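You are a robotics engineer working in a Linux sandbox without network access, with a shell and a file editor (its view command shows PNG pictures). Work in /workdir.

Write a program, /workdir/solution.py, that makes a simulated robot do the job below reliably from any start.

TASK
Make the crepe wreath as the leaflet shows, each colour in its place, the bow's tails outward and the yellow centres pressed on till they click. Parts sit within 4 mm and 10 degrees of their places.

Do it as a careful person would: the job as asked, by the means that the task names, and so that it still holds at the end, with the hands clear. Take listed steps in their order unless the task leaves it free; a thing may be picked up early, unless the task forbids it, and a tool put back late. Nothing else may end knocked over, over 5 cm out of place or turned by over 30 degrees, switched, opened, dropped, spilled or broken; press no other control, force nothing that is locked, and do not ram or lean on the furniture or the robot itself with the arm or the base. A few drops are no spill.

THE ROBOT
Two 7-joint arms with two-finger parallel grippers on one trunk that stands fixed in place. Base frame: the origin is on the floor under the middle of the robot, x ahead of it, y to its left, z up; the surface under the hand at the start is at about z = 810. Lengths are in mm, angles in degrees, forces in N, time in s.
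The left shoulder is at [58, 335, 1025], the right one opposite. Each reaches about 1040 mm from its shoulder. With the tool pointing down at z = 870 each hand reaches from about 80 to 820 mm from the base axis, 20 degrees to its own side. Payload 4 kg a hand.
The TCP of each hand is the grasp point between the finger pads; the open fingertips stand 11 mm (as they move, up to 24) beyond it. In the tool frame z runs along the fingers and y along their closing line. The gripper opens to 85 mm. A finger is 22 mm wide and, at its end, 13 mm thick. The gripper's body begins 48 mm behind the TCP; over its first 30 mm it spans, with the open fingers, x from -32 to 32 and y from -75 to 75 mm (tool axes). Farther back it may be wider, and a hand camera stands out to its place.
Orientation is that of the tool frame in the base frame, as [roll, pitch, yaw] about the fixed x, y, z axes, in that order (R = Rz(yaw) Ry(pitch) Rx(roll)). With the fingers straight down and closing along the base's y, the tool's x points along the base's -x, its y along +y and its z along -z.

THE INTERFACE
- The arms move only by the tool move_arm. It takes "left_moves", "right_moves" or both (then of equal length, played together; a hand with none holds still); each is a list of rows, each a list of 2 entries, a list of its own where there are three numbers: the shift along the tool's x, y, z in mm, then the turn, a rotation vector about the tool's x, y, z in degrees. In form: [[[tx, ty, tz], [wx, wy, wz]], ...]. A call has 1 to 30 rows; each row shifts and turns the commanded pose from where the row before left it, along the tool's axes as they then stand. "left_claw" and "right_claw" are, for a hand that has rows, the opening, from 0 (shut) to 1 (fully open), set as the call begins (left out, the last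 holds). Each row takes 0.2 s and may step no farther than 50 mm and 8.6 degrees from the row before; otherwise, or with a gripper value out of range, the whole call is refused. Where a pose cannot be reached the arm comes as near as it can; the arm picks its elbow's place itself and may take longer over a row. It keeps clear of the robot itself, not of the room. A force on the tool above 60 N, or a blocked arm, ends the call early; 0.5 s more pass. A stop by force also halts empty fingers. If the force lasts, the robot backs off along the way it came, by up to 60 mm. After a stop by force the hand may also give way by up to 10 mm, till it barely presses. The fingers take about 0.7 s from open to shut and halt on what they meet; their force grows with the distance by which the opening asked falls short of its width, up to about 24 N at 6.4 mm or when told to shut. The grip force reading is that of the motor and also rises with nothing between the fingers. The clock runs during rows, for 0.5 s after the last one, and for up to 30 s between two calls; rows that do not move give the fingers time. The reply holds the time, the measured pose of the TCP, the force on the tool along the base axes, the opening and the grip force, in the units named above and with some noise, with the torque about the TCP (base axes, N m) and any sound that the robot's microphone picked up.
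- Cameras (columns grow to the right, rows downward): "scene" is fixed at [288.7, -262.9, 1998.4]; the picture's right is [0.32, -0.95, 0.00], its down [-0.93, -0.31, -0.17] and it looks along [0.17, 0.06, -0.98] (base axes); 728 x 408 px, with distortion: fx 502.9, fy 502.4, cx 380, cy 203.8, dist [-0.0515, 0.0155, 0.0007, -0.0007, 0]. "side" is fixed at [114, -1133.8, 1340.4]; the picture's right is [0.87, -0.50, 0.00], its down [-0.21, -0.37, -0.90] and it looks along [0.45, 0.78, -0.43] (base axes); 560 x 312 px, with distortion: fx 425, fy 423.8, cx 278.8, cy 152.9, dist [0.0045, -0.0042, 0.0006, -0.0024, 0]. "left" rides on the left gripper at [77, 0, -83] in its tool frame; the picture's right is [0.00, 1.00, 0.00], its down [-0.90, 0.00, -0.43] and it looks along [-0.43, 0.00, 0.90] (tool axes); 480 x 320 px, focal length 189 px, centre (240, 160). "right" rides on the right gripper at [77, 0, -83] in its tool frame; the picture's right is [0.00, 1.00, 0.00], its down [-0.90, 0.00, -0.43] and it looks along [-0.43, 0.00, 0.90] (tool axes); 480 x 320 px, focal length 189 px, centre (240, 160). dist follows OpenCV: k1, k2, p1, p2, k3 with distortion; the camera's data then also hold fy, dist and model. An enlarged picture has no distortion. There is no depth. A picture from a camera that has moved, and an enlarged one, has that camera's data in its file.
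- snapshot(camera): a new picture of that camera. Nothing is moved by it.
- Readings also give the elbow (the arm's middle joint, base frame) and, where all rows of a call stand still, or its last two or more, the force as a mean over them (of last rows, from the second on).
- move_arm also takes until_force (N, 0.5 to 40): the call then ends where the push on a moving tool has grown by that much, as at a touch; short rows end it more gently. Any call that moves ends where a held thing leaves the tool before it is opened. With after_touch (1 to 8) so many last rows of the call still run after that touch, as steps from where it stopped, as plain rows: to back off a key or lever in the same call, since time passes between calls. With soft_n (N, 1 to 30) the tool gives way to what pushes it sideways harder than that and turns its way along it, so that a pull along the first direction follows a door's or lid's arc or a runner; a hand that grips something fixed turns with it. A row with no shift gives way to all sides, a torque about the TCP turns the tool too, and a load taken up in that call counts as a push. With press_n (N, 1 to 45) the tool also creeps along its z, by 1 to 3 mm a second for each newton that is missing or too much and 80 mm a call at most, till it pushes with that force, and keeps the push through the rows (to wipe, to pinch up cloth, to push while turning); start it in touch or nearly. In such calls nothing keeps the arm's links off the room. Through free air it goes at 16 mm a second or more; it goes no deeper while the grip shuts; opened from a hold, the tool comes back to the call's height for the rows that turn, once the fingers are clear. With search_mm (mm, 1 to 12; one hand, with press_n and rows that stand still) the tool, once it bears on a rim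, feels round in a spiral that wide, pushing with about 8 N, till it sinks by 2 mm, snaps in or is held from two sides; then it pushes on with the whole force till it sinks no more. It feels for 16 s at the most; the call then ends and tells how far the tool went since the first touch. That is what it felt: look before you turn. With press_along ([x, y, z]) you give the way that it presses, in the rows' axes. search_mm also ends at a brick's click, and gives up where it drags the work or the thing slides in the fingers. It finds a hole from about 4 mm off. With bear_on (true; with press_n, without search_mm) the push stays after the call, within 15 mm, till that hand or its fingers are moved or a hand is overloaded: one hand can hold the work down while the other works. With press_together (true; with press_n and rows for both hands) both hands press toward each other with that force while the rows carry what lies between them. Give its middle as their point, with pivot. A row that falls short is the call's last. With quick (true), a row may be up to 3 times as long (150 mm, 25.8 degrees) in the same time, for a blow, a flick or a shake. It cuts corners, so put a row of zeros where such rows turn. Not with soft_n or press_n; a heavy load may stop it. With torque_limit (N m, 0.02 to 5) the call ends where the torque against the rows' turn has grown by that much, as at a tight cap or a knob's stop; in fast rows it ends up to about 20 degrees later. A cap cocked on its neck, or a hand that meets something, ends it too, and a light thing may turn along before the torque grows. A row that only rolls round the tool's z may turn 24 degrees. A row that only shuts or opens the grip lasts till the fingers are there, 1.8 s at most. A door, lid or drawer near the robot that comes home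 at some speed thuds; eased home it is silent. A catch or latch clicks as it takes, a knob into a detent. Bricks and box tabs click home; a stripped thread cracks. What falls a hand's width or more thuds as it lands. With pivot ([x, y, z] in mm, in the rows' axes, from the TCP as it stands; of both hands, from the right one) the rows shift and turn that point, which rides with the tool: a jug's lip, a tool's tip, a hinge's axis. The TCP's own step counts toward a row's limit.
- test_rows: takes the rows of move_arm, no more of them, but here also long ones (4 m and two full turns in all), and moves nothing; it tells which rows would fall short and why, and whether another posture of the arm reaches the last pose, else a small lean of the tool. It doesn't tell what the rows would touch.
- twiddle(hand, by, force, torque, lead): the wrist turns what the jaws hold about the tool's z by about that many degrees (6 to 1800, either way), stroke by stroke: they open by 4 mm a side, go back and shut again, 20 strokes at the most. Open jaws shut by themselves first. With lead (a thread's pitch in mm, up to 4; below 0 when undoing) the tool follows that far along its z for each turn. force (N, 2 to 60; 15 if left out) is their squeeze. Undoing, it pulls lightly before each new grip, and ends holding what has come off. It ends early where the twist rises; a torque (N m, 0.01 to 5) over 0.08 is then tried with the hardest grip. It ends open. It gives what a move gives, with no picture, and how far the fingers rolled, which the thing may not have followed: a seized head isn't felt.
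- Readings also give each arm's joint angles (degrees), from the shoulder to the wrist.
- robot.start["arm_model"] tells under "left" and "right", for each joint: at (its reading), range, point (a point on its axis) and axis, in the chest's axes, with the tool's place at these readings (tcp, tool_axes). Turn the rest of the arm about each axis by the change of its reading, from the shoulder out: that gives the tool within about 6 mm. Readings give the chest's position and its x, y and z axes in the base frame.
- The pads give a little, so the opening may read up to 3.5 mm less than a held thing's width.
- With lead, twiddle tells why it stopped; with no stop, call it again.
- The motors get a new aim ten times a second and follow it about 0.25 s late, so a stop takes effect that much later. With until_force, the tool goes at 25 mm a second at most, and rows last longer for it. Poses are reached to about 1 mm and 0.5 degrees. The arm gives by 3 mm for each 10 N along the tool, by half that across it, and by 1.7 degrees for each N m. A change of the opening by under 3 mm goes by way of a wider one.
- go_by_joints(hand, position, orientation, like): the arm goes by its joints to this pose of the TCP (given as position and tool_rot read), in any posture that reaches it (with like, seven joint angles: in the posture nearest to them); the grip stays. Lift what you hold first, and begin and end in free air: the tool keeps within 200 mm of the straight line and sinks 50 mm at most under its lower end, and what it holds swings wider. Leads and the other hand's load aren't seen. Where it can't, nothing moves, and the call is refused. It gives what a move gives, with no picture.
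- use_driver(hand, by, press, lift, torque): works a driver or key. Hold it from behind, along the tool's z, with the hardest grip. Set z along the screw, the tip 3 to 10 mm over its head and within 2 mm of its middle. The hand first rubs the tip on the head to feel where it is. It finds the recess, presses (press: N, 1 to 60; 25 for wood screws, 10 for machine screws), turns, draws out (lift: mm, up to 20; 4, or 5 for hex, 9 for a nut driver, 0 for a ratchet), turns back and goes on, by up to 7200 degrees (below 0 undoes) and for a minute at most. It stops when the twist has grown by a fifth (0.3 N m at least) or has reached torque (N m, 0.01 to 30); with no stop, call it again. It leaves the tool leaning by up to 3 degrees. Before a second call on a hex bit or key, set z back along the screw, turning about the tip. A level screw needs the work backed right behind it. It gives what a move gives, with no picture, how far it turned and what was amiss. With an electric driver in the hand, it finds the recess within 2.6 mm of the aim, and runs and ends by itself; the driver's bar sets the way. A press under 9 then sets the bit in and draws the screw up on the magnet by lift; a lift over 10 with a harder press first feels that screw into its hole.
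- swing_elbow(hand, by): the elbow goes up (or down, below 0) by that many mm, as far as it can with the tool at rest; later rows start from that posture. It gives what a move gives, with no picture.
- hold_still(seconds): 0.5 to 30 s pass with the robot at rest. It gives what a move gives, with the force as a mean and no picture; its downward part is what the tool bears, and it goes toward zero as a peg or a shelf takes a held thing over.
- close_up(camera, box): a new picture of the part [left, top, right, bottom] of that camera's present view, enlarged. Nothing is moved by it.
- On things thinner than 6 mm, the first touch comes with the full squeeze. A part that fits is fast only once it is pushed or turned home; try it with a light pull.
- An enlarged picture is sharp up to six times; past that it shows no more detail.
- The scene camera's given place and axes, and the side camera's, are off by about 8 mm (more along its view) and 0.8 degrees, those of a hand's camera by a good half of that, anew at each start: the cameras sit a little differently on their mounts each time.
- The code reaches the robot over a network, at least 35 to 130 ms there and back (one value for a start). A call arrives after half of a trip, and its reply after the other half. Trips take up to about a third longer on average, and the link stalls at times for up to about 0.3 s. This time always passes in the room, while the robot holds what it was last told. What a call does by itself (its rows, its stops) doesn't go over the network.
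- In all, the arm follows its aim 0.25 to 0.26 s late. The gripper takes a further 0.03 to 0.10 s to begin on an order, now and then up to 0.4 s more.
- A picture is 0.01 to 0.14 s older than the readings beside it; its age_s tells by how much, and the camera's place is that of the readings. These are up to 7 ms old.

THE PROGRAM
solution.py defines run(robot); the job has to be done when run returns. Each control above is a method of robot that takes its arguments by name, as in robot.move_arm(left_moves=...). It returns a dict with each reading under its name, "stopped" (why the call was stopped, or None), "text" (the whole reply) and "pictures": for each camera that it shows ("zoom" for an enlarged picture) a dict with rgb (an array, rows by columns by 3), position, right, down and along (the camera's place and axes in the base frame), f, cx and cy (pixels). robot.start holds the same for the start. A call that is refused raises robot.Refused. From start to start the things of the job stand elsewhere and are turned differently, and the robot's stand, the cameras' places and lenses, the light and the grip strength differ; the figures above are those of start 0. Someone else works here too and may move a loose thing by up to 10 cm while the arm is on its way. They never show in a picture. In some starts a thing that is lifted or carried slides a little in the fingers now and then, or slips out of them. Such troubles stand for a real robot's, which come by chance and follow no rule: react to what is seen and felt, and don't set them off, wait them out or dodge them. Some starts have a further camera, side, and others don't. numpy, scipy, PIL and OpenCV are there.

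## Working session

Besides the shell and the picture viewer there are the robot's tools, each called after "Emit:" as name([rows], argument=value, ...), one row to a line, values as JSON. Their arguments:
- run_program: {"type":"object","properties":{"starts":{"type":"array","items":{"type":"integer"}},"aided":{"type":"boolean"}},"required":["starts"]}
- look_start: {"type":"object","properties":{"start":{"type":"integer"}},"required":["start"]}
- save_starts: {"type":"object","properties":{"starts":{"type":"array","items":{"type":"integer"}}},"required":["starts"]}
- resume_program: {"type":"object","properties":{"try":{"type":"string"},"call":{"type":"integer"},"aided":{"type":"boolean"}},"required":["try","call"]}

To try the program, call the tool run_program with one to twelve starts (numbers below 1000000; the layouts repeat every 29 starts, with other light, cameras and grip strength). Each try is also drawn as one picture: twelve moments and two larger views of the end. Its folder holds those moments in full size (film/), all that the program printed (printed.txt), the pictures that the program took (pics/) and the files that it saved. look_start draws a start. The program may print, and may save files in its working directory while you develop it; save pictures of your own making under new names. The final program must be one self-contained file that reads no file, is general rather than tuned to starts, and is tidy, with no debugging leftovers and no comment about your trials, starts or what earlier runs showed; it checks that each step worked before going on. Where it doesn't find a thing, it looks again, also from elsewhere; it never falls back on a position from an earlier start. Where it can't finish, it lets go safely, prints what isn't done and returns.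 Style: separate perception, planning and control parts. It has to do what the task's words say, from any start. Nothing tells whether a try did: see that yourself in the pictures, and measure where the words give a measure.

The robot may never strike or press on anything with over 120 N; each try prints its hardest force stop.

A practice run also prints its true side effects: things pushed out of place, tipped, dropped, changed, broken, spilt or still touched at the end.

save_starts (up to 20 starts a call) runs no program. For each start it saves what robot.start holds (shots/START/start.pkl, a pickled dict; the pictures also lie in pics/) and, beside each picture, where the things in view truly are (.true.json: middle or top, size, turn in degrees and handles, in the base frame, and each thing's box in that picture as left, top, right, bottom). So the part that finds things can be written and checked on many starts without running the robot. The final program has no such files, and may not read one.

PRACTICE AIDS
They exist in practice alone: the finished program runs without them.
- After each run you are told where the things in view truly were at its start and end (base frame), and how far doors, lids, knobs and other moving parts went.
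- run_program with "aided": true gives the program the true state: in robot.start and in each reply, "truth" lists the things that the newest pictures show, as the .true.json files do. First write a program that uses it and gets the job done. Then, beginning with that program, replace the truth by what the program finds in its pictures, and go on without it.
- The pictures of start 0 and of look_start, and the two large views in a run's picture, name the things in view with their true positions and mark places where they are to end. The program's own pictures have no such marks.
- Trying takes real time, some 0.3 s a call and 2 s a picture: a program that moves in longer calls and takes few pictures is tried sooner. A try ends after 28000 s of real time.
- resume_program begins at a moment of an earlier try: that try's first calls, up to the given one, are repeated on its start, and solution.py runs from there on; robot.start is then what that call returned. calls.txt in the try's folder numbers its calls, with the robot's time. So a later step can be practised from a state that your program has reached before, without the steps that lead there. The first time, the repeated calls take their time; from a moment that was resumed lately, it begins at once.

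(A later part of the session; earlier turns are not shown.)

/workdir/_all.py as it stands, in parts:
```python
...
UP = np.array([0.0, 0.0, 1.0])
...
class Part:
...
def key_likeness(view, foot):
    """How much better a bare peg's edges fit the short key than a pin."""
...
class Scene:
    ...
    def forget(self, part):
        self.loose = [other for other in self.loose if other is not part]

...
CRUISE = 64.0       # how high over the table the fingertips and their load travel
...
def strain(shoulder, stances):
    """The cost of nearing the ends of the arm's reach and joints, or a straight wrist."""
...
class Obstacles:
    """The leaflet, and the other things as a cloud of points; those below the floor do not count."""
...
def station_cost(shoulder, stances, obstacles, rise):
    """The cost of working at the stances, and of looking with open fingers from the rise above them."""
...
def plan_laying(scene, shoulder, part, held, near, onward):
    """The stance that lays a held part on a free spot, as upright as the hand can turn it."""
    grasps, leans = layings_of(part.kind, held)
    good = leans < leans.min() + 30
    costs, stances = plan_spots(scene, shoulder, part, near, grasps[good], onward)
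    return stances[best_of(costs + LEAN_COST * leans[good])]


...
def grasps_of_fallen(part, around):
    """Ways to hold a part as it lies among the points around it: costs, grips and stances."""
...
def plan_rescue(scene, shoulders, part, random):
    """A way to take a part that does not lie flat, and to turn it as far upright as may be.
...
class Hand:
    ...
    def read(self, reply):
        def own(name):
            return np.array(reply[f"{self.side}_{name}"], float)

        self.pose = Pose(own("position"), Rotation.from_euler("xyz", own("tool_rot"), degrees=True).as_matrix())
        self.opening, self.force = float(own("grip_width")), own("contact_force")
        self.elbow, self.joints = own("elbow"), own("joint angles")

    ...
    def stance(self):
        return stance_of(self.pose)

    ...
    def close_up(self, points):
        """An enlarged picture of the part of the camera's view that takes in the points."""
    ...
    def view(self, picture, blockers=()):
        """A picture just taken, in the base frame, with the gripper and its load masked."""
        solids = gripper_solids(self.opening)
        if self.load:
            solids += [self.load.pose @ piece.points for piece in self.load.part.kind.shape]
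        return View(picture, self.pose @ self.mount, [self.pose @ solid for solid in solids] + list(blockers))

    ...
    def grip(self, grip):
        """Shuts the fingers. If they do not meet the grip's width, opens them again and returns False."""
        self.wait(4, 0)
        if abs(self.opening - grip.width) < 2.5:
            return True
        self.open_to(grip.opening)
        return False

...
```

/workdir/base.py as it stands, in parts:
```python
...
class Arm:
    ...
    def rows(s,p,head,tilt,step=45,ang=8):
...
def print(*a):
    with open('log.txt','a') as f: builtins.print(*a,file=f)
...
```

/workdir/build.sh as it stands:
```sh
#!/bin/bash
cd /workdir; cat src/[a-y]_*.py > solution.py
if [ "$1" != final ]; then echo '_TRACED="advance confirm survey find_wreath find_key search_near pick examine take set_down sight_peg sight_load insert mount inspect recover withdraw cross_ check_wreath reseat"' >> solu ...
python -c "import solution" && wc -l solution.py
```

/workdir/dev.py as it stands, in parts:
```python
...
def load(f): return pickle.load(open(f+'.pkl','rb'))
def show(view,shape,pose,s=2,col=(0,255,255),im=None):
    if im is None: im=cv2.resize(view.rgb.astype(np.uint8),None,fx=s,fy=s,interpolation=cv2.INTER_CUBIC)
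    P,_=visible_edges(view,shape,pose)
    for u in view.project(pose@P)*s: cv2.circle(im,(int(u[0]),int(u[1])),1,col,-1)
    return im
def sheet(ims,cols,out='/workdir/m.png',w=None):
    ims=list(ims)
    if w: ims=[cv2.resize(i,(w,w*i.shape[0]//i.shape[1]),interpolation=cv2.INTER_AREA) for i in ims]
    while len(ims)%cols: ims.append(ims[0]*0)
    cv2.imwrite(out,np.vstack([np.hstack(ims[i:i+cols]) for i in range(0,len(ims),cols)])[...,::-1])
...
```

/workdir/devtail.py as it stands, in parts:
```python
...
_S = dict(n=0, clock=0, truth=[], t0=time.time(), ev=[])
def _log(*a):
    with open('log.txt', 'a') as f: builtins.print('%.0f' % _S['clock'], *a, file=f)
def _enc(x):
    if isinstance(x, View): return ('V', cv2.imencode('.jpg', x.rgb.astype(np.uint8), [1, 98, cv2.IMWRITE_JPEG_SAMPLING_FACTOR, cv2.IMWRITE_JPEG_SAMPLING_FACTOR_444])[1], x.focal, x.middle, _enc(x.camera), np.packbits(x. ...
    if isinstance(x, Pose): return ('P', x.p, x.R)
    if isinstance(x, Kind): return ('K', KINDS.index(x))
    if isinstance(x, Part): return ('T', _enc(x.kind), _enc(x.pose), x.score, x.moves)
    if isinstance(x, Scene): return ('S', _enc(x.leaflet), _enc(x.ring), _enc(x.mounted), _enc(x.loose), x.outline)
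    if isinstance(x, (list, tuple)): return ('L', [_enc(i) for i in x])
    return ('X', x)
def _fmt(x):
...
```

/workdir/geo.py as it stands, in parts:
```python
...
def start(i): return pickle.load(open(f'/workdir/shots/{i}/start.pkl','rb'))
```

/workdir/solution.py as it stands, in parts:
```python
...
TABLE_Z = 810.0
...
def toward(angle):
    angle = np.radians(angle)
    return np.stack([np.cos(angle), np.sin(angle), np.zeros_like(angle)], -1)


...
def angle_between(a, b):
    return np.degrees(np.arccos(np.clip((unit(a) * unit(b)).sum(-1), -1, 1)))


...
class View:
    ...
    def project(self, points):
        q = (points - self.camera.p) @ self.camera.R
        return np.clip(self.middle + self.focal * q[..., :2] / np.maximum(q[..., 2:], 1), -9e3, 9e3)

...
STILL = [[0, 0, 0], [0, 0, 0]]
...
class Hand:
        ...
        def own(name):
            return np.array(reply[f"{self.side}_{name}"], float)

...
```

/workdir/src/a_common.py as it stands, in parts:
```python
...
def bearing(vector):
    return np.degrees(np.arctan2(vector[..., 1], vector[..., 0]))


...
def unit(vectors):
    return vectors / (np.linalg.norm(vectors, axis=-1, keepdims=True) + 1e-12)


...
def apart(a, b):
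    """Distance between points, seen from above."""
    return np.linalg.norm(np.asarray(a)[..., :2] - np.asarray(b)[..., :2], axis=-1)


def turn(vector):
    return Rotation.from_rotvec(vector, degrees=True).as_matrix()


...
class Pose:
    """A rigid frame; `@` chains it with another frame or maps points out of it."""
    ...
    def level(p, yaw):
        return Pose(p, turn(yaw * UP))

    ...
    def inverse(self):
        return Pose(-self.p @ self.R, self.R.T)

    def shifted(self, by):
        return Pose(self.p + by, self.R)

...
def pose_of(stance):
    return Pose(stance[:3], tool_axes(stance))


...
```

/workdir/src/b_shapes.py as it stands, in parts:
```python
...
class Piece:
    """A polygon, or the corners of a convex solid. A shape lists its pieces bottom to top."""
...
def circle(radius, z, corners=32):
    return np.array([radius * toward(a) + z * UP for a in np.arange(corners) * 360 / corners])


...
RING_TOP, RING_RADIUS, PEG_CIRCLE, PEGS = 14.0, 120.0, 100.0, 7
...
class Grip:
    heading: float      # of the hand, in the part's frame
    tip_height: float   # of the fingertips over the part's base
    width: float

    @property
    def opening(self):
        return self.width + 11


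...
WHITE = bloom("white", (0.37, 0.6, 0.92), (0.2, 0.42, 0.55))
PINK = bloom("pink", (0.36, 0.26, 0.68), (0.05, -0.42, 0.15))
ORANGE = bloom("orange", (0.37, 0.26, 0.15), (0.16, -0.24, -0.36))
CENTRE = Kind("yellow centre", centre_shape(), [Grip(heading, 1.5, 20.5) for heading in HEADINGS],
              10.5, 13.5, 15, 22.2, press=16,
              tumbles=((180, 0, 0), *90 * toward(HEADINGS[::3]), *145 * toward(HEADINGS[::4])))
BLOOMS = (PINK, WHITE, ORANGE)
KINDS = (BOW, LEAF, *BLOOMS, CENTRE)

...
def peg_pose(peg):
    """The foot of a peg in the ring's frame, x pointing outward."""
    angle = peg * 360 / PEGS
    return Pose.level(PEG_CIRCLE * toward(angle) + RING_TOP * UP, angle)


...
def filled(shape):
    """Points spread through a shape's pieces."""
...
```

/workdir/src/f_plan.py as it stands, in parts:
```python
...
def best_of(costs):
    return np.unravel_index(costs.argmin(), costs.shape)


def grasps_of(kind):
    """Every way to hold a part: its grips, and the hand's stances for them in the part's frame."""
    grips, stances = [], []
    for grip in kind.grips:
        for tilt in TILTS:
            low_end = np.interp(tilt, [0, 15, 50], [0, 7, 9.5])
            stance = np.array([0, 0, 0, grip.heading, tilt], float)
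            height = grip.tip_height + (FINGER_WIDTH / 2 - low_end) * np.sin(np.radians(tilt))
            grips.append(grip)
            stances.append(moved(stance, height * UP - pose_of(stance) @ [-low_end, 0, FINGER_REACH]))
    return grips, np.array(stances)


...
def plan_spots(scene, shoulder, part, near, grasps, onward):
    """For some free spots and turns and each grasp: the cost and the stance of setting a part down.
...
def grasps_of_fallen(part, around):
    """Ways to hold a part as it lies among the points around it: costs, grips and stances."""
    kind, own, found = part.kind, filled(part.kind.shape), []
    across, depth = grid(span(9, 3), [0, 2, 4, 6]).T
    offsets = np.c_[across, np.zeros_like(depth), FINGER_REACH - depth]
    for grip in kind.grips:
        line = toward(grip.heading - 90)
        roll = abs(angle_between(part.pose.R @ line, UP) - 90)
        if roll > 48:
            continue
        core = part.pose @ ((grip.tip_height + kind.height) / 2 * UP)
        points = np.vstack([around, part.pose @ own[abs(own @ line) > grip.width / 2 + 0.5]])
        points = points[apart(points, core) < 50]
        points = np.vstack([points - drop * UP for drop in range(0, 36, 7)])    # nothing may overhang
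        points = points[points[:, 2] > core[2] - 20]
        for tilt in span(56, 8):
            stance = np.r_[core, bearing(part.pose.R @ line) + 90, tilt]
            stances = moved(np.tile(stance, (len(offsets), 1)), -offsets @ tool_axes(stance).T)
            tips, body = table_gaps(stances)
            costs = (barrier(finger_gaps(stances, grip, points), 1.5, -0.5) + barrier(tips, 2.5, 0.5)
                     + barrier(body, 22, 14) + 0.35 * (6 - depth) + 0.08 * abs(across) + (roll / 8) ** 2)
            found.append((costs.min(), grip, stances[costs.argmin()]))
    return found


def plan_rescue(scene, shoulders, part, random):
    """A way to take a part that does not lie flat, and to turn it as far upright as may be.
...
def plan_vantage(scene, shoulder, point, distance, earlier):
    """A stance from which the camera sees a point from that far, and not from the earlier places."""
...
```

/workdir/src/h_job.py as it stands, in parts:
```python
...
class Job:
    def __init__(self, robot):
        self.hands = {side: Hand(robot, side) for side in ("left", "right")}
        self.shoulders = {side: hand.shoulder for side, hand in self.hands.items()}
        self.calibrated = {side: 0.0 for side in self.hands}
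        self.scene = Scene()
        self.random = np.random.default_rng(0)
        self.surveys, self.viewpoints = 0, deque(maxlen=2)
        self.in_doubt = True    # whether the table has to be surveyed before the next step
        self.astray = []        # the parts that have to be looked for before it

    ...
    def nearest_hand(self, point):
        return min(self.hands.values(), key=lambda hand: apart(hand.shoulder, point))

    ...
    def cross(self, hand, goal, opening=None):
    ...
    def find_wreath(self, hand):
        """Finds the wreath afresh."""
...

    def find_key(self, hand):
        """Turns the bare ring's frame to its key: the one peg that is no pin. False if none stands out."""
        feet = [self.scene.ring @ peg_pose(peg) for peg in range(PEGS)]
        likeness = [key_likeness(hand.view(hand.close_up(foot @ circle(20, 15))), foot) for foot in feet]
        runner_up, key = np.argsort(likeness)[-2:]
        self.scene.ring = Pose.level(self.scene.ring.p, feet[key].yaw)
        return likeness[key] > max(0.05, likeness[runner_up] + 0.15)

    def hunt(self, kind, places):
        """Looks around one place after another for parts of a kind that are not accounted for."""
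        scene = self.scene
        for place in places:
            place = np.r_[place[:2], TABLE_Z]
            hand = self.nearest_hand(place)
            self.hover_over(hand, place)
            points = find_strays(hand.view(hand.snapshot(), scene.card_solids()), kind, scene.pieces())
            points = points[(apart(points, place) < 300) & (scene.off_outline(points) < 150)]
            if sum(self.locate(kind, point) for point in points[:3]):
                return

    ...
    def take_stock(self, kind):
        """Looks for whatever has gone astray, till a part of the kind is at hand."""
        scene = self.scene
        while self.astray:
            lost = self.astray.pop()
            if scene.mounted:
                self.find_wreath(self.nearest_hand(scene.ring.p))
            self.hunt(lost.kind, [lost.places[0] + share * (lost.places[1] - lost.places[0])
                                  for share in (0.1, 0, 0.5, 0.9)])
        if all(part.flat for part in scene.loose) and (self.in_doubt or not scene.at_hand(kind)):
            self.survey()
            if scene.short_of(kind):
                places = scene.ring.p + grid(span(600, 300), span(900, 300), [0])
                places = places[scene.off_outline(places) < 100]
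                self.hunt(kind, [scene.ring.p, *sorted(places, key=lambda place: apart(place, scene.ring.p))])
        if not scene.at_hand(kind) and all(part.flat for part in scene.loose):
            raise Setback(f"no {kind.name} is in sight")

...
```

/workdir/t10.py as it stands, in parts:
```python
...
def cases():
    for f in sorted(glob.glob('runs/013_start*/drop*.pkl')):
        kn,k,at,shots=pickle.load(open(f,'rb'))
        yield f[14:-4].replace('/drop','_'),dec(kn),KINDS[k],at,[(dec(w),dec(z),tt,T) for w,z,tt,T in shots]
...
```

```bash
cd /workdir; cat devtail.py; echo -------; cat droptail.py; echo -------; cat dry.py; echo ------; cat dev.py; echo -----; cat t10.py; echo ----; cat t12.py
```

```text
# ---------------- development only ----------------
import pickle, time, builtins, traceback, functools, copyreg
np.set_printoptions(suppress=True, precision=1, linewidth=250)
_S = dict(n=0, clock=0, truth=[], t0=time.time(), ev=[])
def _log(*a):
    with open('log.txt', 'a') as f: builtins.print('%.0f' % _S['clock'], *a, file=f)
def _enc(x):
    if isinstance(x, View): return ('V', cv2.imencode('.jpg', x.rgb.astype(np.uint8), [1, 98, cv2.IMWRITE_JPEG_SAMPLING_FACTOR, cv2.IMWRITE_JPEG_SAMPLING_FACTOR_444])[1], x.focal, x.middle, _enc(x.camera), np.packbits(x.open))
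    if isinstance(x, Pose): return ('P', x.p, x.R)
    if isinstance(x, Kind): return ('K', KINDS.index(x))
    if isinstance(x, Part): return ('T', _enc(x.kind), _enc(x.pose), x.score, x.moves)
    if isinstance(x, Scene): return ('S', _enc(x.leaflet), _enc(x.ring), _enc(x.mounted), _enc(x.loose), x.outline)
    if isinstance(x, (list, tuple)): return ('L', [_enc(i) for i in x])
    return ('X', x)
def _fmt(x):
    if isinstance(x, Pose): return '%s y%.1f' % (x.p, x.yaw) if x.lean < 1 else '%s r%s' % (x.p, turn_vector(x.R))
    if isinstance(x, Kind): return x.name
    if isinstance(x, Part): return '%s%s:%.2f' % (x.kind.name[:3], x.pose.p[:2].astype(int), x.score)
    if isinstance(x, Hand): return x.side
    if isinstance(x, Pick): return 'c%.1f %s %s g%d %s %s' % (x.cost, x.side, _fmt(x.part), x.grip.heading, x.stance, x.onward)
    if isinstance(x, (list, tuple)): return '(' + ' '.join(_fmt(i) for i in x[:24]) + ')'
    if isinstance(x, (float, np.floating)): return '%.2f' % x
    if isinstance(x, (View, Scene, Job, Grip, dict)): return ''
    return str(x)
def _record(name):
    f = globals()[name]
    def g(*a):
        r = f(*a); _S['n'] += 1
        pickle.dump((_enc(a), _enc(r), _S['truth']), open('v%03d_%s.pkl' % (_S['n'], name), 'wb'))
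        _log('   v%03d' % _S['n'], name, _fmt(r)); return r
    globals()[name] = g
for _n in ('fit_lying', 'fit_held', 'fit_peg', 'fit_wreath', 'key_likeness', 'spot_wreath', 'find_parts', 'find_leaflet'): _record(_n)
def _trace(cls, name, args=True):
    f = getattr(cls, name)
    def g(self, *a, **k):
        _log('>', name, _fmt(a) if args else '', k or '')
        try: r = f(self, *a, **k)
        except Setback as e:
            if not getattr(e, 'seen', 0): _log('SETBACK', name, e); _S['ev'].append('%.0f:%s' % (_S['clock'], e)); e.seen = 1
            raise
        if r is not None: _log('<', name, _fmt(r))
        if r is False: _S['ev'].append('%.0f:%s' % (_S['clock'], name))
        return r
    setattr(cls, name, g)
for _n in _TRACED.split():
    if hasattr(Job, _n): _trace(Job, _n)
_pp = plan_pick
def plan_pick(scene, *a):
    r = _pp(scene, *a); _log('   plan', _fmt(r)); pickle.dump(_enc(scene), open('scene_%04d.pkl' % _S['clock'], 'wb')); return r
_cm = camera_mount
def camera_mount(p):
    r = _cm(p); _log('   mount', r[0].p - CAMERA.p, '%.2f' % r[1]); return r
class _Robot:
    def __init__(s, r): s.r = r; s.start = r.start; s.Refused = r.Refused; s.n = 0
    def __getattr__(s, name):
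        def g(**k):
            o = getattr(s.r, name)(**k); s.n += 1
            if 'clock' in o: _S['clock'] = o['clock']
            if o.get('truth'): _S['truth'] = o['truth']
            if name not in ('snapshot', 'close_up'):
                h = k.get('hand') or ('left' if 'left_moves' in k else 'right')
                R = Rotation.from_euler('xyz', o[h + '_tool_rot'], degrees=True).as_matrix()
                heard = [l for l in o['text'].split('\n') if 'heard' in l or 'search' in l or 'felt' in l]
                _log('      #%d' % s.n, name[:4], h[0], len(k.get(h + '_moves', [])), {q: round(v, 2) for q, v in k.items() if isinstance(v, (int, float))} or '', stance_of(Pose(o[h + '_position'], R)), 'F', o[h + '_contact_force'], 'w', o[h + '_grip_width'], 'j', np.array(o[h + '_joint angles']).astype(int), (o['stopped'] or '')[:110], *heard)
            return o
        return g
_run = run
def run(robot):
    _Job = Job.__init__
    def init(self, r): _Job(self, r); _S['job'] = self
    Job.__init__ = init
    try: _run(_Robot(robot))
    except Exception: _log(traceback.format_exc()); raise
    finally:
        builtins.print('dev: mounted', len(_S['job'].scene.mounted), 'real %.0f cpu %.0f' % (time.time() - _S['t0'], time.process_time()), '; '.join(_S['ev'])[:500])
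        _log('END', len(_S['job'].scene.mounted), _S['ev'])
-------

# ---- data collection on dropped parts
SCEN={(575,-302):(0,'bLLLL'),(645,-269):(0,'F'),(571,-280):(1,'LLLLLL'),(688,-194):(4,'LLLPWO'),(623,-231):(7,'PWOPWO'),(566,-176):(7,'OWPOWPC'),
      (580,-136):(10,'PWOCCC'),(550,-244):(13,'CCCCCC'),(608,-200):(13,'CCCCCC'),(580,-151):(15,'CCCC'),(658,-200):(0,'T'),(714,-176):(0,'F')}
def _work(self):
    rt=[t for t in self.hands['left'].robot.start['truth'] if 'ring' in t['name']][0]['centre']
    n,what=SCEN[min(SCEN,key=lambda k:apart(k,rt))]
    rng=np.random.default_rng(int(rt[0]));sc=self.scene;K=dict(b=BOW,L=LEAF,P=PINK,W=WHITE,O=ORANGE,C=CENTRE)
    allsteps=sc.steps_left;sc.steps_left=lambda:[s for s in STEPS[:n] if s not in sc.mounted]
    ah=Scene.at_hand
    def at_hand(kind):
        sl=sc.steps_left;sc.steps_left=allsteps;r=ah(sc,kind);sc.steps_left=sl;return r
    sc.at_hand=at_hand
    self.survey();_work0(self);mode=what if what in 'FT' else 'W'
    if mode=='F': what='bLPWOCCLC'
    if mode=='T': what='bLLPWOCC'
    for i,ch in enumerate(what):
      try:
        kind=K[ch];ps=[p for p in sc.at_hand(kind) if apart(p.pose.p,UP)<760] or sc.at_hand(kind)
        if mode=='F':
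            part=min(ps,key=lambda p:apart(p.pose.p,[550,-200]));hand=min(self.hands.values(),key=lambda h:apart(h.shoulder,part.pose.p))
            grips,gr=grasps_of(kind);ok=[j for j in range(len(gr)) if gr[j][4]==55 and (kind is not LEAF or gr[j][3]%180==0)]
            st=on_frames([part.pose],gr[ok])[0];c=station_cost(hand.shoulder,st,Obstacles(sc,without=part),CRUISE);j=c.argmin()
            if c[j]>TOO_COSTLY: continue
            self.travel(hand,moved(st[j],70*UP),85);part=self.examine(hand,part);s=on_frames([part.pose],gr[ok])[0][j]
            self.travel(hand,moved(s,64*UP),grips[ok[j]].opening);self.take(hand,part,grips[ok[j]],s)
            tilt=-58 if ch!='C' else rng.choice([-58,-40,-30]);at=part.pose.p
            cand=grid([at[0]],[at[1]],[TABLE_Z+100],HEADINGS,[tilt]);c=strain(hand.shoulder,cand)+effort(hand.shoulder,cand*[1,1,1,1,0],Obstacles(sc),hand_spheres(31))
            g=cand[c.argmin()];_log('FLIP',g,c.min());hand.rise_to(110)
            mid=g*[1,1,1,1,0]+[0,0,50,0,0];self.travel(hand,mid);hand.go(g+[0,0,50,0,0]);hand.go(g);hand.load=None;hand.wait(5,60);hand.go(g+[0,0,50,0,0]);hand.go(mid)
        else:
            hand,_=self.pick(ps,None)
            if mode=='W': at=sc.ring@(rng.uniform(65,135)*toward((i*151+rng.uniform(-25,25))%360))
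            else:
                o=[p for p in sc.sure_parts() if apart(p.pose.p,hand.shoulder)<700 and p.kind is not CENTRE];o=o[rng.integers(len(o))];at=o.pose.p+rng.uniform(5,35)*toward(rng.uniform(0,360));sc.loose.remove(o);_keep=o
            off=(hand.pose@hand.load.pose).p-hand.pose.p
            cand=grid([at[0]],[at[1]],[TABLE_Z+CRUISE+32],HEADINGS,[hand.stance[4]]);c=station_cost(hand.shoulder,cand,Obstacles(sc),0);g=cand[c.argmin()]
            if c.min()>TOO_COSTLY: self.set_down(hand,hand.side);continue
            d=toward(g[3]+rng.choice([-90,90]));self.travel(hand,moved(g,-30*d));hand.load=None;hand.follow(np.array([moved(g,d*x) for x in (-10,10,30,50)]),40)
        kn=_enc(sc);shots=[]
        for k in range(3):
            pic=self.look_from_above(hand,np.r_[at[:2],TABLE_Z]);T=_S['truth']
            nm={'b':'bow','L':'leaf','P':'pink','W':'white','O':'orange','C':'centre'}[ch]
            known=[p.pose.p for p in sc.loose if p.kind is kind]+[sc.seat(*m).p for m in sc.mounted if m[0] is kind]+_S.setdefault('dr',[])
            c=[t for t in T if nm in t['name'] and all(apart(t['centre'],q)>(25 if kind is BOW else 6) for q in known)]
            tt=min(c,key=lambda t:apart(t['centre'],at)) if c else None
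            if tt and apart(tt['centre'],at)>160: tt=None
            mid=np.array(tt['centre']) if tt else np.r_[at[:2],830]
            z=hand.close_up(mid+circle(kind.radius+25 if tt else 90,0))
            shots.append((_enc(hand.view(pic,sc.card_solids())),_enc(hand.view(z,sc.card_solids())),tt,T))
        if tt: _S['dr'].append(np.array(tt['centre']))
        _log('DROP',i,kind.name,at,tt);pickle.dump((kn,KINDS.index(kind),at,shots),open('drop%d.pkl'%i,'wb'))
      except Setback as e:
        _log('skip',e)
        with suppress(Setback): self.recover()
    sc.steps_left=lambda:[]
_work0=Job.work;Job.work=_work
-------
# dry run of the planner on true layouts
from dev import *
import _all,time,sys
from tr import truth
from t7 import NAME
SH={'left':np.array([58,335,1025.]),'right':np.array([58,-335,1025.])}
def scene_of(st):
    T=truth(st);rt=[t for t in T if 'ring' in t['name']][0];ring=Pose.level([*rt['centre'][:2],810],rt['yaw']-90)
    if os.path.exists(f'scene{st}.pkl'):
        L,LR,Rp,RR,P=pickle.load(open(f'scene{st}.pkl','rb'));S=Scene(Pose(L,LR),ring);S.loose=[Part(KINDS[k],Pose(p,R),s) for k,p,R,s in P];S.loose=S.sure_parts()
    S.outline=np.vstack([S.ring@circle(120,0)]+[p.pose.p for p in S.sure_parts()]);return S
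def dry(st):
    S=scene_of(st);at={s:np.array([290,500*g,1140,15*g,0.]) for s,g in (('left',1),('right',-1))};park=dict(at);out=[];t0=time.time()
    def go(side,goal):
        worst=0
        for o,g in [(o,park[o]) for o in at if o!=side and apart(at[o],park[o])>40]+[(side,goal)]:
            c,p=plan_route(SH[o],at[o],g,Obstacles(S),hand_spheres(40));at[o]=g;worst=max(worst,c)
        return worst
    v=[plan_vantage(S,SH['right'],S.ring.p,d,sd)[0] for d in (340,420) for sd in (1,-1)]
    for kind,peg in STEPS:
        for it in range(5):
            bl=in_the_way(S,kind,peg);sg=[p for p in bl if p.kind is not kind or len(bl)>1]
            P=plan_pick(S,SH,SH,sg[:1],None) if sg else plan_pick(S,SH,SH,bl or S.at_hand(kind),peg)
            w=go(P.side,moved(P.stance,70*UP));S.loose.remove(P.part);g=stance_of(P.part.pose.inverse()@pose_of(P.stance))[None]
            tag=f"{P.part.kind.name[:2]}{peg}{P.side[0]}t{P.stance[4]:.0f}c{P.cost:.0f}"
            if P.onward:
                c,s=plan_spots(S,SH[P.side],P.part,g,SH[P.onward]);s=s[best_of(c)];w=max(w,go(P.side,moved(s,64*UP)));q=pose_of(s)@pose_of(g[0]).inverse()
                P.part.pose=Pose.level(q.p,q.yaw);P.part.moves+=1;S.loose.append(P.part);out.append(tag+('>>' if sg else '>')+(f'!{w:.0f}' if w>5 else ''))
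            else:
                c,s,l=plan_seats(S,SH[P.side],kind,peg,g);b=best_of(c);w=max(w,go(P.side,l[b]));w=max(w,go(P.side,moved(s[b],(50-kind.seat)*UP)));S.mounted.append((kind,peg));out.append(tag+(f'!{w:.0f}' if w>5 else ''));break
        else: out.append('STUCK');break
    print(st,np.round(v),' '.join(out),'%.0fs'%(time.time()-t0),flush=True)
if __name__=='__main__':
    for st in sys.argv[1:]: dry(int(st))
------
import glob,pickle,os,sys
_src=''.join(open(f).read() for f in sorted(glob.glob('/workdir/src/[a-y]_*.py')))
open('/workdir/_all.py','w').write(_src)
from _all import *
np.set_printoptions(suppress=True,precision=2,linewidth=200)
def load(f): return pickle.load(open(f+'.pkl','rb'))
def show(view,shape,pose,s=2,col=(0,255,255),im=None):
    if im is None: im=cv2.resize(view.rgb.astype(np.uint8),None,fx=s,fy=s,interpolation=cv2.INTER_CUBIC)
    P,_=visible_edges(view,shape,pose)
    for u in view.project(pose@P)*s: cv2.circle(im,(int(u[0]),int(u[1])),1,col,-1)
    return im
def sheet(ims,cols,out='/workdir/m.png',w=None):
    ims=list(ims)
    if w: ims=[cv2.resize(i,(w,w*i.shape[0]//i.shape[1]),interpolation=cv2.INTER_AREA) for i in ims]
    while len(ims)%cols: ims.append(ims[0]*0)
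    cv2.imwrite(out,np.vstack([np.hstack(ims[i:i+cols]) for i in range(0,len(ims),cols)])[...,::-1])
def dec(e):
    t=e[0]
    if t=='V':
        rgb=cv2.imdecode(e[1],1);v=View(dict(rgb=rgb,f=e[2],cx=e[3][0],cy=e[3][1]),dec(e[4]));v.open=np.unpackbits(e[5])[:v.open.size].reshape(v.open.shape);return v
    if t=='P': return Pose(e[1],e[2])
    if t=='K': return KINDS[e[1]]
    if t=='T': return Part(dec(e[1]),dec(e[2]),e[3],e[4])
    if t=='S': return Scene(dec(e[1]),dec(e[2]),[tuple(m) for m in dec(e[3])],dec(e[4]),e[5])
    if t=='L': return [dec(i) for i in e[1]]
    return e[1]
def rec(f):
    a,r,t=pickle.load(open(f,'rb'));return dec(a),dec(r),t
def vis(f,s=1):
    a,r,t=rec(f);n=f.split('/')[-1][5:-4];v=a[0]
    if n in('fit_lying','fit_held','fit_seated'): im=show(v,a[1].shape,r[0],s)
    elif n in('fit_peg','fit_wreath'): im=show(v,wreath_shape([tuple(m) for m in a[1]]),r[0],s)
    elif n=='key_likeness': im=show(v,KEY,a[1],s)
    else:
        v=v[0] if isinstance(v,list) else v;im=cv2.resize(v.rgb.astype(np.uint8),None,fx=s,fy=s)
        if n=='find_parts':
            for p in r: u=v.project(p.pose.p)*s;cv2.putText(im,p.kind.name[:2]+'%d'%(p.score*100),(int(u[0]),int(u[1])),0,.4,(0,0,255))
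    cv2.putText(im,f.split('/')[-2][4:]+' '+f.split('/')[-1][:-4],(4,14),0,.5,(255,255,255));return im
def views(run,nums,cols=4,s=1,w=None):
    sheet([vis(glob.glob(f'runs/{run}/v{n:03d}_*')[0],s) for n in nums],cols,w=w)
def over(v,L,s=1.5):
    im=cv2.resize(v.rgb.astype(np.uint8),None,fx=s,fy=s);P=CARD_STAND
    for a in P:
        for b in P:
            pts=L@(a+np.linspace(0,1,40)[:,None]*(b-a));q=v.camera.inverse()@pts
            if (abs(a-b)>1).sum()==1 or abs((a-b)[1])<1:
                for u in v.project(pts[q[:,2]>20])*s: cv2.circle(im,(int(u[0]),int(u[1])),1,(0,255,255),-1)
    return im
-----
from dev import *
def cases():
    for f in sorted(glob.glob('runs/013_start*/drop*.pkl')):
        kn,k,at,shots=pickle.load(open(f,'rb'))
        yield f[14:-4].replace('/drop','_'),dec(kn),KINDS[k],at,[(dec(w),dec(z),tt,T) for w,z,tt,T in shots]
if __name__=='__main__':
    ims=[]
    for name,sc,kind,at,shots in cases():
        tt=([s[2] for s in shots if s[2]] or [None])[0]
        im=shots[0][1].rgb.astype(np.uint8)[:,80:400].copy()
        cv2.putText(im,f"{name} {tt['tilt'] if tt else '?'}",(4,26),0,.9,(255,255,255),2);ims.append(im)
    print(len(ims));sheet(ims,9,w=200)
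----
from dev import *
from t10 import cases
import time
def middle(kind,pose): return pose@np.array([19.6 if kind is BOW else 0,0,kind.height/2])
out={}
for name,sc,kind,at,shots in cases():
    if kind.name[0] not in sys.argv[1]: continue
    tt=([s[2] for s in shots if s[2]] or [None])[-1];K=sc.pieces();t0=time.time()
    c=np.array(tt['centre']) if tt else np.r_[at[:2],820]
    S=[find_strays(s[0],kind,K) for s in shots]
    d=' '.join('%d/%d:%.0f'%(apart(q,c).argmin(),len(q),apart(q,c).min()) if len(q) else '-' for q in S)
    if not len(S[0]): print(name,kind.name[:6],d);continue
    g=S[0][apart(S[0],c).argmin()];vs=[s[1] for s in shots]
    p,sh=fit_fallen(vs,kind,K,g);t1=time.time()
    lt=''
    if kind.tumbles and middle(kind,p)[2]<824:
        q=Pose.level(np.r_[middle(kind,p)[:2],810],p.yaw);lt=[int(looks_tumbled(v,kind,fit_lying(v,kind,q,5,12)[0])) for v in vs]
    out[name]=(p.p,p.R,sh)
    print(name,kind.name[:6],d,'| tilt',tt and tt['tilt'],'-> %.0f'%p.lean,np.round(middle(kind,p)-c,1) if tt else np.round(middle(kind,p)[2]),'sh %.2f'%sh,lt,'%.0fs'%(t1-t0),flush=True)
pickle.dump(out,open(f'fall_{sys.argv[1]}.pkl','wb'))
```

```bash
cd /workdir; python - <<'E'
import re
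p='src/h_job.py';s=open(p).read()
old=s[s.index('    def find_key(self, hand):'):s.index('    def hunt(self, kind, places):')]
new='''    def find_key(self, hand):
        """Turns the bare ring's frame to its key, the one peg that is no pin. False if it cannot be told.

        If something hides the key, it is the peg that still stands where the key was last seen.
        """
        feet = [self.scene.ring @ peg_pose(peg) for peg in range(PEGS)]
        likeness = [key_likeness(hand.view(hand.close_up(foot @ circle(20, 15))), foot) for foot in feet]
        runner_up, key = np.argsort(likeness)[-2:]
        if likeness[key] > max(0.05, likeness[runner_up] + 0.15):
            self.key = feet[key]
        for foot in feet:
            if self.key and apart(foot.p, self.key.p) < 8:
                self.scene.ring = Pose.level(self.scene.ring.p, foot.yaw)
                return True
        return False

'''
s=s.replace(old,new)
s=s.replace('''        self.surveys, self.viewpoints = 0, deque(maxlen=2)
''','''        self.surveys, self.viewpoints = 0, deque(maxlen=2)
        self.key = None         # where the ring's key was last seen
''')
s=s.replace('''            if scene.mounted:
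                self.find_wreath(self.nearest_hand(scene.ring.p))
            self.hunt(''','''            self.find_wreath(self.nearest_hand(scene.ring.p))
            self.hunt(''')
open(p,'w').write(s)
E
cat > t14.py <<'E'
# offline test of the rescue planner on recorded fallen poses
from dev import *
from t10 import cases
import time
SH={'left':np.array([58,335,1025.]),'right':np.array([58,-335,1025.])}
F={}
for f in ('fall_lbwop.pkl','fall_l.pkl','fall_y.pkl'): F.update(pickle.load(open(f,'rb')))
for name,sc,kind,at,shots in cases():
    if name not in F or kind.name[0] not in sys.argv[1]: continue
    p,R,sh=F[name];part=Part(kind,Pose(p,R),1.1,located=True)
    if part.flat or sh<0.66: print(name,kind.name[:6],'flat' if part.flat else 'lowmerit %.2f'%sh);continue
    sc.loose.append(part);rng=np.random.default_rng(0);out=[];t0=time.time()
    for it in range(4):
        P=plan_rescue(sc,SH,part,rng);held=pose_of(P.stance).inverse()@part.pose;sc.forget(part)
        s=plan_laying(sc,SH[P.side],part,held,P.stance[:3],SH[P.side]);q=pose_of(s)@held
        out.append('lean%.0f z%.0f c%.1f %s g%d t%.0f -> t%.0f lean%.0f d%.0f'%(part.pose.lean,part.pose.p[2]-810,P.cost,P.side[0],P.grip.heading,P.stance[4],s[4],q.lean,apart(q.p,part.pose.p)))
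        if q.lean<35 or P.cost>30: break
        # settle
        opts=[Pose.level(q.p,0)]
        ax=q.R[:,2];yaw=bearing(ax)
        rest=min([0,180]+([90] if kind is CENTRE else []),key=lambda a:abs(a-q.lean))
        if rest==0: break
        Rn=turn((rest-q.lean)*unit(np.cross(UP,ax)))@q.R;pp=Pose(q.p,Rn);pp=pp.shifted((810-(pp@filled(kind.shape))[:,2].min())*UP)
        part=Part(kind,pp,1.1,located=True);sc.loose.append(part)
    print(name,kind.name[:6],' | '.join(out),'%.1fs'%(time.time()-t0),flush=True)
E
(python t14.py ly > a.txt 2>&1 &); sleep 3; python t14.py bwop > b.txt 2>&1; sleep 20; cat a.txt b.txt
```

```text
1_1 leaf p flat
1_3 leaf p lean9 z5 c1.8 r g30 t-16 -> t-25 lean1 d163 4.6s
11_0 leaf p lean15 z10 c1.8 r g45 t8 -> t23 lean2 d179 9.8s
11_2 leaf p lean6 z22 c0.9 r g15 t-8 -> t-14 lean0 d171 5.8s
19_3 yellow lean147 z14 c9.8 r g75 t-40 -> t60 lean48 d148 | lean90 z11 c2.6 r g75 t-24 -> t60 lean6 d4 10.5s
19_4 yellow flat
19_5 yellow lean78 z11 c4.1 l g255 t-24 -> t54 lean0 d218 4.8s
2_6 yellow flat
2_7 yellow flat
22_2 yellow flat
22_3 yellow lean178 z13 c5.4 r g15 t-32 -> t60 lean88 d157 | lean90 z11 c1.0 r g15 t-8 -> t60 lean22 d4 21.8s
22_4 yellow lean6 z30 c0.7 r g345 t0 -> t-6 lean1 d123 9.8s
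22_5 yellow flat
23_1 yellow lean3 z15 c0.4 r g15 t-8 -> t-6 lean1 d188 8.6s
23_2 yellow lean1 z14 c0.5 r g15 t-8 -> t-9 lean0 d107 6.0s
23_3 yellow lean1 z15 c0.6 r g315 t8 -> t7 lean0 d189 5.1s
25_0 yellow flat
25_2 yellow lean87 z10 c576.9 l g0 t-56 -> t31 lean1 d168 4.7s
4_1 leaf p flat
4_5 yellow flat
4_6 yellow flat
4_7 leaf p flat
4_8 yellow flat
7_0 leaf p lean170 z12 c7.3 r g330 t-32 -> t60 lean78 d441 7.8s
7_1 leaf p lean1 z14 c2.0 r g270 t0 -> t-1 lean0 d186 7.1s
1_0 bow lean14 z8 c0.7 r g270 t-8 -> t5 lean5 d311 2.4s
11_5 orange lean15 z3 c2.9 r g330 t8 -> t-7 lean2 d90 11.7s
18_1 white  lean23 z9 c3.4 r g120 t-16 -> t7 lean2 d97 12.4s
18_3 orange lean12 z16 c3.1 r g90 t-8 -> t-20 lean0 d157 14.8s
18_5 pink b lean27 z9 c3.4 l g150 t16 -> t-10 lean3 d102 11.5s
19_0 pink b flat
19_1 white  lean1 z13 c2.5 r g105 t8 -> t7 lean1 d301 9.4s
19_2 orange lean13 z2 c3.0 r g90 t-8 -> t5 lean0 d176 10.6s
2_0 bow lean8 z10 c1.0 r g270 t-8 -> t-16 lean5 d207 2.2s
2_4 white  lean12 z1 c2.6 r g105 t-8 -> t4 lean1 d157 7.3s
2_5 orange lean7 z1 c2.4 l g240 t8 -> t1 lean1 d290 6.7s
4_0 bow lean4 z1 c1.1 r g90 t8 -> t8 lean4 d481 1.4s
4_2 pink b flat
4_3 white  flat
4_4 orange flat
8_2 pink b flat
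8_4 orange flat
```

```bash
cd /workdir; cat > t15.py <<'E'
from dev import *
from t10 import cases
SH={'left':np.array([58,335,1025.]),'right':np.array([58,-335,1025.])}
F={}
for f in ('fall_lbwop.pkl','fall_l.pkl','fall_y.pkl'): F.update(pickle.load(open(f,'rb')))
ims=[]
for name,sc,kind,at,shots in cases():
    if name not in sys.argv[1:]: continue
    p,R,sh=F[name];part=Part(kind,Pose(p,R),1.1,located=True);print(name,p,sc.ring.inverse()@p,sc.leaflet.inverse()@p,sh)
    ims+=[show(s[1],kind.shape,part.pose,1) for s in shots]
    g=grasps_of_fallen(part,Obstacles(sc,part).tree.data);c=np.array([x[0] for x in g]);st=np.array([x[2] for x in g]);o=np.argsort(c)[:12]
    ob=Obstacles(sc,part,floor=min(part.pose.p[2]+20,850))
    print(np.c_[c[o],st[o],station_cost(SH['right'],st[o],ob,CRUISE),strain(SH['right'],st[o]),station_cost(SH['left'],st[o],ob,CRUISE)])
sheet(ims,3)
E
python t15.py 25_2 19_3
```

```text
19_3 [ 573.41 -200.71  824.3 ] [ 0.46 66.03 14.3 ] [-159.87  -71.93   14.3 ] 1.2020353045753835
[[   2.6   572.4  -197.58  841.84  107.32   24.      1.58    0.    680.36]
 [   2.6   572.4  -197.58  841.84  -72.68  -24.      1.25    0.    678.06]
 [   2.76  573.38 -200.74  841.5   -72.68  -32.      1.93    0.    878.48]
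 [   2.76  573.38 -200.74  841.5   107.32   32.      2.35    0.    880.73]
 [   2.95  571.4  -194.38  842.69  -72.68   -8.      0.51    0.    299.04]
 [   2.95  571.4  -194.38  842.69  107.32    8.      0.65    0.    301.32]
 [   3.14  568.21 -184.16  837.81  -72.68   56.      5.96    0.15   89.24]
 [   3.19  571.57 -194.93  843.64  107.32   16.      1.01    0.    486.  ]
 [   3.19  571.57 -194.93  843.64  -72.68  -16.      0.78    0.    483.69]
 [   3.19  568.63 -185.5   840.8   -72.68   48.      4.49    0.06   39.83]
 [   3.72  570.38 -191.12  842.09  107.32    0.      0.5     0.    143.46]
 [   3.72  570.38 -191.12  842.09  -72.68    0.      0.46    0.    141.25]]
25_2 [ 579.89 -117.27  819.74] [  0.09 -33.1    9.74] [-158.11    5.73    9.74] 0.8912986156888596
[[  50.29  583.12 -123.76  838.84  -63.65  -16.      0.76    0.    327.44]
 [  50.29  583.12 -123.76  838.84  116.35   16.      1.04    0.    330.18]
 [  51.15  584.58 -126.7   838.43  -63.65  -24.      1.55    0.    516.77]
 [  51.15  584.58 -126.7   838.43  116.35   24.      1.6     0.    519.51]
 [  53.4   583.28 -123.68  838.84  -62.95  -16.      0.76    0.    329.36]
 [  53.4   583.28 -123.68  838.84  117.05   16.      1.04    0.    332.18]
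 [  54.11  581.77 -121.36  840.71  -64.34   -8.      0.5     0.    147.72]
 [  54.11  581.77 -121.36  840.71  115.66    8.      0.67    0.    150.37]
 [  54.11  582.96 -123.84  838.84  -64.34  -16.      0.77    0.    325.5 ]
 [  54.11  582.96 -123.84  838.84  115.66   16.      1.03    0.    328.18]
 [  54.25  584.78 -126.61  838.43  -62.95  -24.      1.45    0.    519.66]
 [  54.25  584.78 -126.61  838.43  117.05   24.      1.61    0.    522.47]]
```

View /workdir/m.png

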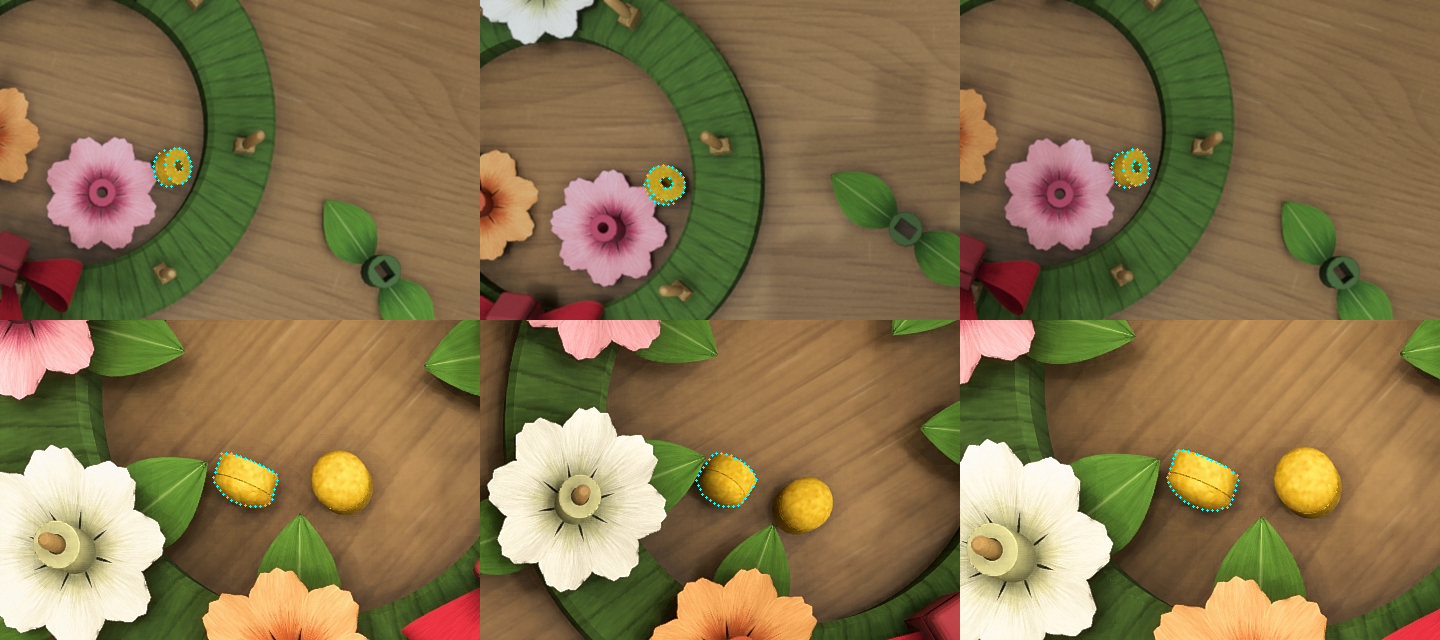

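```bash
cd /workdir; python - <<'E'
p='src/b_shapes.py';s=open(p).read()
s=s.replace('''    heading: float      # of the hand, in the part's frame
    tip_height: float   # of the fingertips over the part's base
    width: float

''','''    heading: float      # of the hand, in the part's frame; None to close on its base and top
    tip_height: float   # of the fingertips over the part's base
    width: float

    @property
    def line(self):
        """The fingers' closing line, in the part's frame."""
        return UP if self.heading is None else toward(self.heading - 90)

''')
s=s.replace('''BLOOMS = (PINK, WHITE, ORANGE)
''','''ENDWISE = Grip(None, 0, CENTRE.height)      # for a centre that lies on its side
BLOOMS = (PINK, WHITE, ORANGE)
''')
open(p,'w').write(s)
p='src/f_plan.py';s=open(p).read()
s=s.replace('''    for grip in kind.grips:
        line = toward(grip.heading - 90)
        roll = abs(angle_between(part.pose.R @ line, UP) - 90)
        if roll > 48:
            continue
        core = part.pose @ ((grip.tip_height + kind.height) / 2 * UP)
        points = np.vstack([around, part.pose @ own[abs(own @ line) > grip.width / 2 + 0.5]])
''','''    for grip in kind.grips + [ENDWISE] * (kind is CENTRE):
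        line = part.pose.R @ grip.line
        roll = abs(angle_between(line, UP) - 90)
        if roll > 48:
            continue
        core = part.pose @ ((grip.tip_height + kind.height) / 2 * UP)
        beside = abs((own - kind.middle) @ grip.line) > grip.width / 2 + 0.5
        points = np.vstack([around, part.pose @ own[beside]])
''')
s=s.replace("stance = np.r_[core, bearing(part.pose.R @ line) + 90, tilt]","stance = np.r_[core, bearing(line) + 90, tilt]")
s=s.replace('''    return found


def plan_rescue''','''    return found


def plan_rescue''')
open(p,'w').write(s)

s=open('devtail.py').read()
s=s.replace("for _n in ('fit_lying',","for _n in ('fit_fallen', 'find_strays', 'looks_tumbled', 'fit_lying',")
s=s.replace("    if isinstance(x, (list, tuple)): return ('L',","    if isinstance(x, Piece): return ('C', x.points.astype(np.float32), x.colour, x.solid, x.sharp, x.facing)\n    if isinstance(x, (list, tuple)): return ('L',")
s=s.replace("'c%.1f %s %s g%d %s %s'","'c%.1f %s %s g%s %s %s'")
s=s.replace("_cm = camera_mount","""_pr = plan_rescue
def plan_rescue(scene, *a):
    r = _pr(scene, *a); _log('   rescue', _fmt(r), 'lean %.0f' % r.part.pose.lean, _fmt(r.part.pose)); pickle.dump(_enc(scene), open('scene_%04d.pkl' % _S['clock'], 'wb')); return r
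_cm = camera_mount""")
s=s.replace("""            o = getattr(s.r, name)(**k); s.n += 1
""","""            if _FORCE and name == 'move_arm': k = s.force_drop(k)
            o = getattr(s.r, name)(**k); s.n += 1
""")
s=s.replace("""    def __getattr__(s, name):
""","""    def force_drop(s, k):
        h = 'left' if 'left_moves' in k else 'right'; hand = _S['job'].hands[h]; rows = k[h + '_moves']
        rng = _S.setdefault('rng', np.random.default_rng(int(sum(s.start['left_position']) * 10) + _SEED))
        if not hand.load or len(k) > 1 or len(rows) < 4 or hand.pose.p[2] < TABLE_Z + 55 or rows[0] == STILL: return k
        if rng.random() > _FORCE.get(hand.load.part.kind.name[0], 0) or _S.setdefault('nd', 0) >= _MOST: return k
        cut = int(rng.integers(1, len(rows) - 1)); _S['nd'] += 1
        s.r.move_arm(**{h + '_moves': rows[:cut]}); s.r.move_arm(**{h + '_moves': rows[cut:], h + '_claw': 0.45}); s.n += 2
        _log('FORCED DROP', hand.load.part.kind.name); _S['ev'].append('F')
        return {h + '_moves': [STILL] * 3, h + '_claw': 0}
    def __getattr__(s, name):
""")
s=s.replace("[:500])","[:900])")
open('devtail.py','w').write(s)
s=open('dev.py').read()
s=s.replace("    if t=='L':","    if t=='C': return Piece(e[1].astype(float),*e[2:])\n    if t=='L':")
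s=s.replace("    elif n=='key_likeness'","""    elif n=='fit_fallen': im=show(v[0],a[1].shape,r[0],s)
    elif n=='looks_tumbled': im=show(v,a[1].shape,a[2],s)
    elif n=='key_likeness'""")
s=s.replace("        if n=='find_parts':","""        if n=='find_strays':
            for i,p in enumerate(r): u=v.project(p)*s;cv2.putText(im,str(i),(int(u[0]),int(u[1])),0,.6,(0,0,255),2)
        if n=='find_parts':""")
open('dev.py','w').write(s)
s=open('dry.py').read()
s=s.replace("plan_vantage(S,SH['right'],S.ring.p,d,sd)[0] for d in (340,420) for sd in (1,-1)]","plan_vantage(S,SH['right'],S.ring.p,d,[])[0] for d in (290,340,420)]")
s=s.replace("c,s=plan_spots(S,SH[P.side],P.part,g,SH[P.onward]);s=s[best_of(c)];","s=plan_laying(S,SH[P.side],P.part,pose_of(g[0]).inverse(),P.stance[:3],SH[P.onward]);")
open('dry.py','w').write(s)
open('build.sh','w').write('''#!/bin/bash
# build.sh final | build.sh dev ['{"y":0.2}' most seed]
cd /workdir; cat src/[a-y]_*.py > solution.py
if [ "$1" != final ]; then echo >> solution.py; echo '_TRACED="advance confirm survey find_wreath find_key hunt locate pick examine take take_fallen set_down sight_peg sight_load insert press_home mount inspect recover withdraw check_wreath"' >> solution.py
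echo "_FORCE, _MOST, _SEED = ${2:-None}, ${3:-6}, ${4:-0}" >> solution.py; cat devtail.py >> solution.py; fi
python -c "import solution" && wc -l solution.py
''')
E
sed -i 's/g%d t%.0f/g%s t%.0f/' t14.py
python t14.py y | grep -v flat & python dry.py 0 8 14; wait
```

```text
0 [0. 0. 0.] bo0rt0c1 le1rt0c0 le2rt0c0 ye3rt16c2>> le3rt0c0 le4rt16c2 le5lt8c1 le6rt16c2 pi1rt0c1 wh2rt0c1 or3rt0c1 pi4lt16c2 wh5lt0c1 or6lt0c1 ye1rt0c0 ye2rt0c0 ye3rt0c0 ye4rt0c0 ye5lt0c0 ye6rt16c3 34s
8 [0. 0. 0.] bo0rt24c3 le1rt0c0 le2rt8c1 le3rt16c1 le4rt16c2 le5rt8c1 le6rt32c4 pi1rt0c1 wh2rt8c1 or3rt16c2 pi4rt16c2 wh5rt8c2 or6lt24c3 ye1rt0c0 ye2rt8c0 ye3rt16c1 ye4rt16c2 ye5lt24c2 ye6lt55c13> ye6rt0c0 37s
19_3 yellow lean147 z14 c9.8 r g75 t-40 -> t60 lean48 d148 | lean90 z11 c2.6 r g75 t-24 -> t60 lean6 d4 10.2s
19_5 yellow lean78 z11 c4.1 l g255 t-24 -> t54 lean0 d218 5.7s
22_3 yellow lean178 z13 c5.4 r g15 t-32 -> t60 lean88 d157 | lean90 z11 c1.0 r g15 t-8 -> t60 lean22 d4 14.9s
22_4 yellow lean6 z30 c0.7 r g345 t0 -> t-6 lean1 d123 10.2s
23_1 yellow lean3 z15 c0.4 r g15 t-8 -> t-6 lean1 d188 5.8s
23_2 yellow lean1 z14 c0.5 r g15 t-8 -> t-9 lean0 d107 5.5s
23_3 yellow lean1 z15 c0.6 r g315 t8 -> t7 lean0 d189 4.2s
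25_2 yellow lean87 z10 c2.3 l gNone t0 -> t0 lean87 d173 | lean90 z11 c2.8 l g30 t-24 -> t60 lean6 d6 5.6s
8_5 yellow lean177 z14 c5.4 r g300 t-40 -> t60 lean78 d154 | lean90 z11 c3.1 r g300 t-32 -> t58 lean0 d7 4.1s
8_6 yellow lean85 z10 c2.6 r g45 t-24 -> t60 lean1 d68 2.2s
8_8 yellow lean89 z10 c3.1 r g45 t-32 -> t57 lean0 d83 2.5s
14 [0. 0. 0.] bo0rt8c2 le1rt8c1 le2rt8c1 le3rt8c1 le4rt0c0 le5rt0c0 le6rt40c6> le6rt0c0 pi1rt8c1 wh2rt8c1 or3rt8c1 pi4lt8c1 wh5rt8c1 or6lt24c3 ye1rt8c0 ye2rt8c1 ye3rt8c0 ye4lt8c0 ye5lt8c0 ye6rt24c2 31s
```

```bash
cd /workdir; ./build.sh dev
```

```text
2086 solution.py
```

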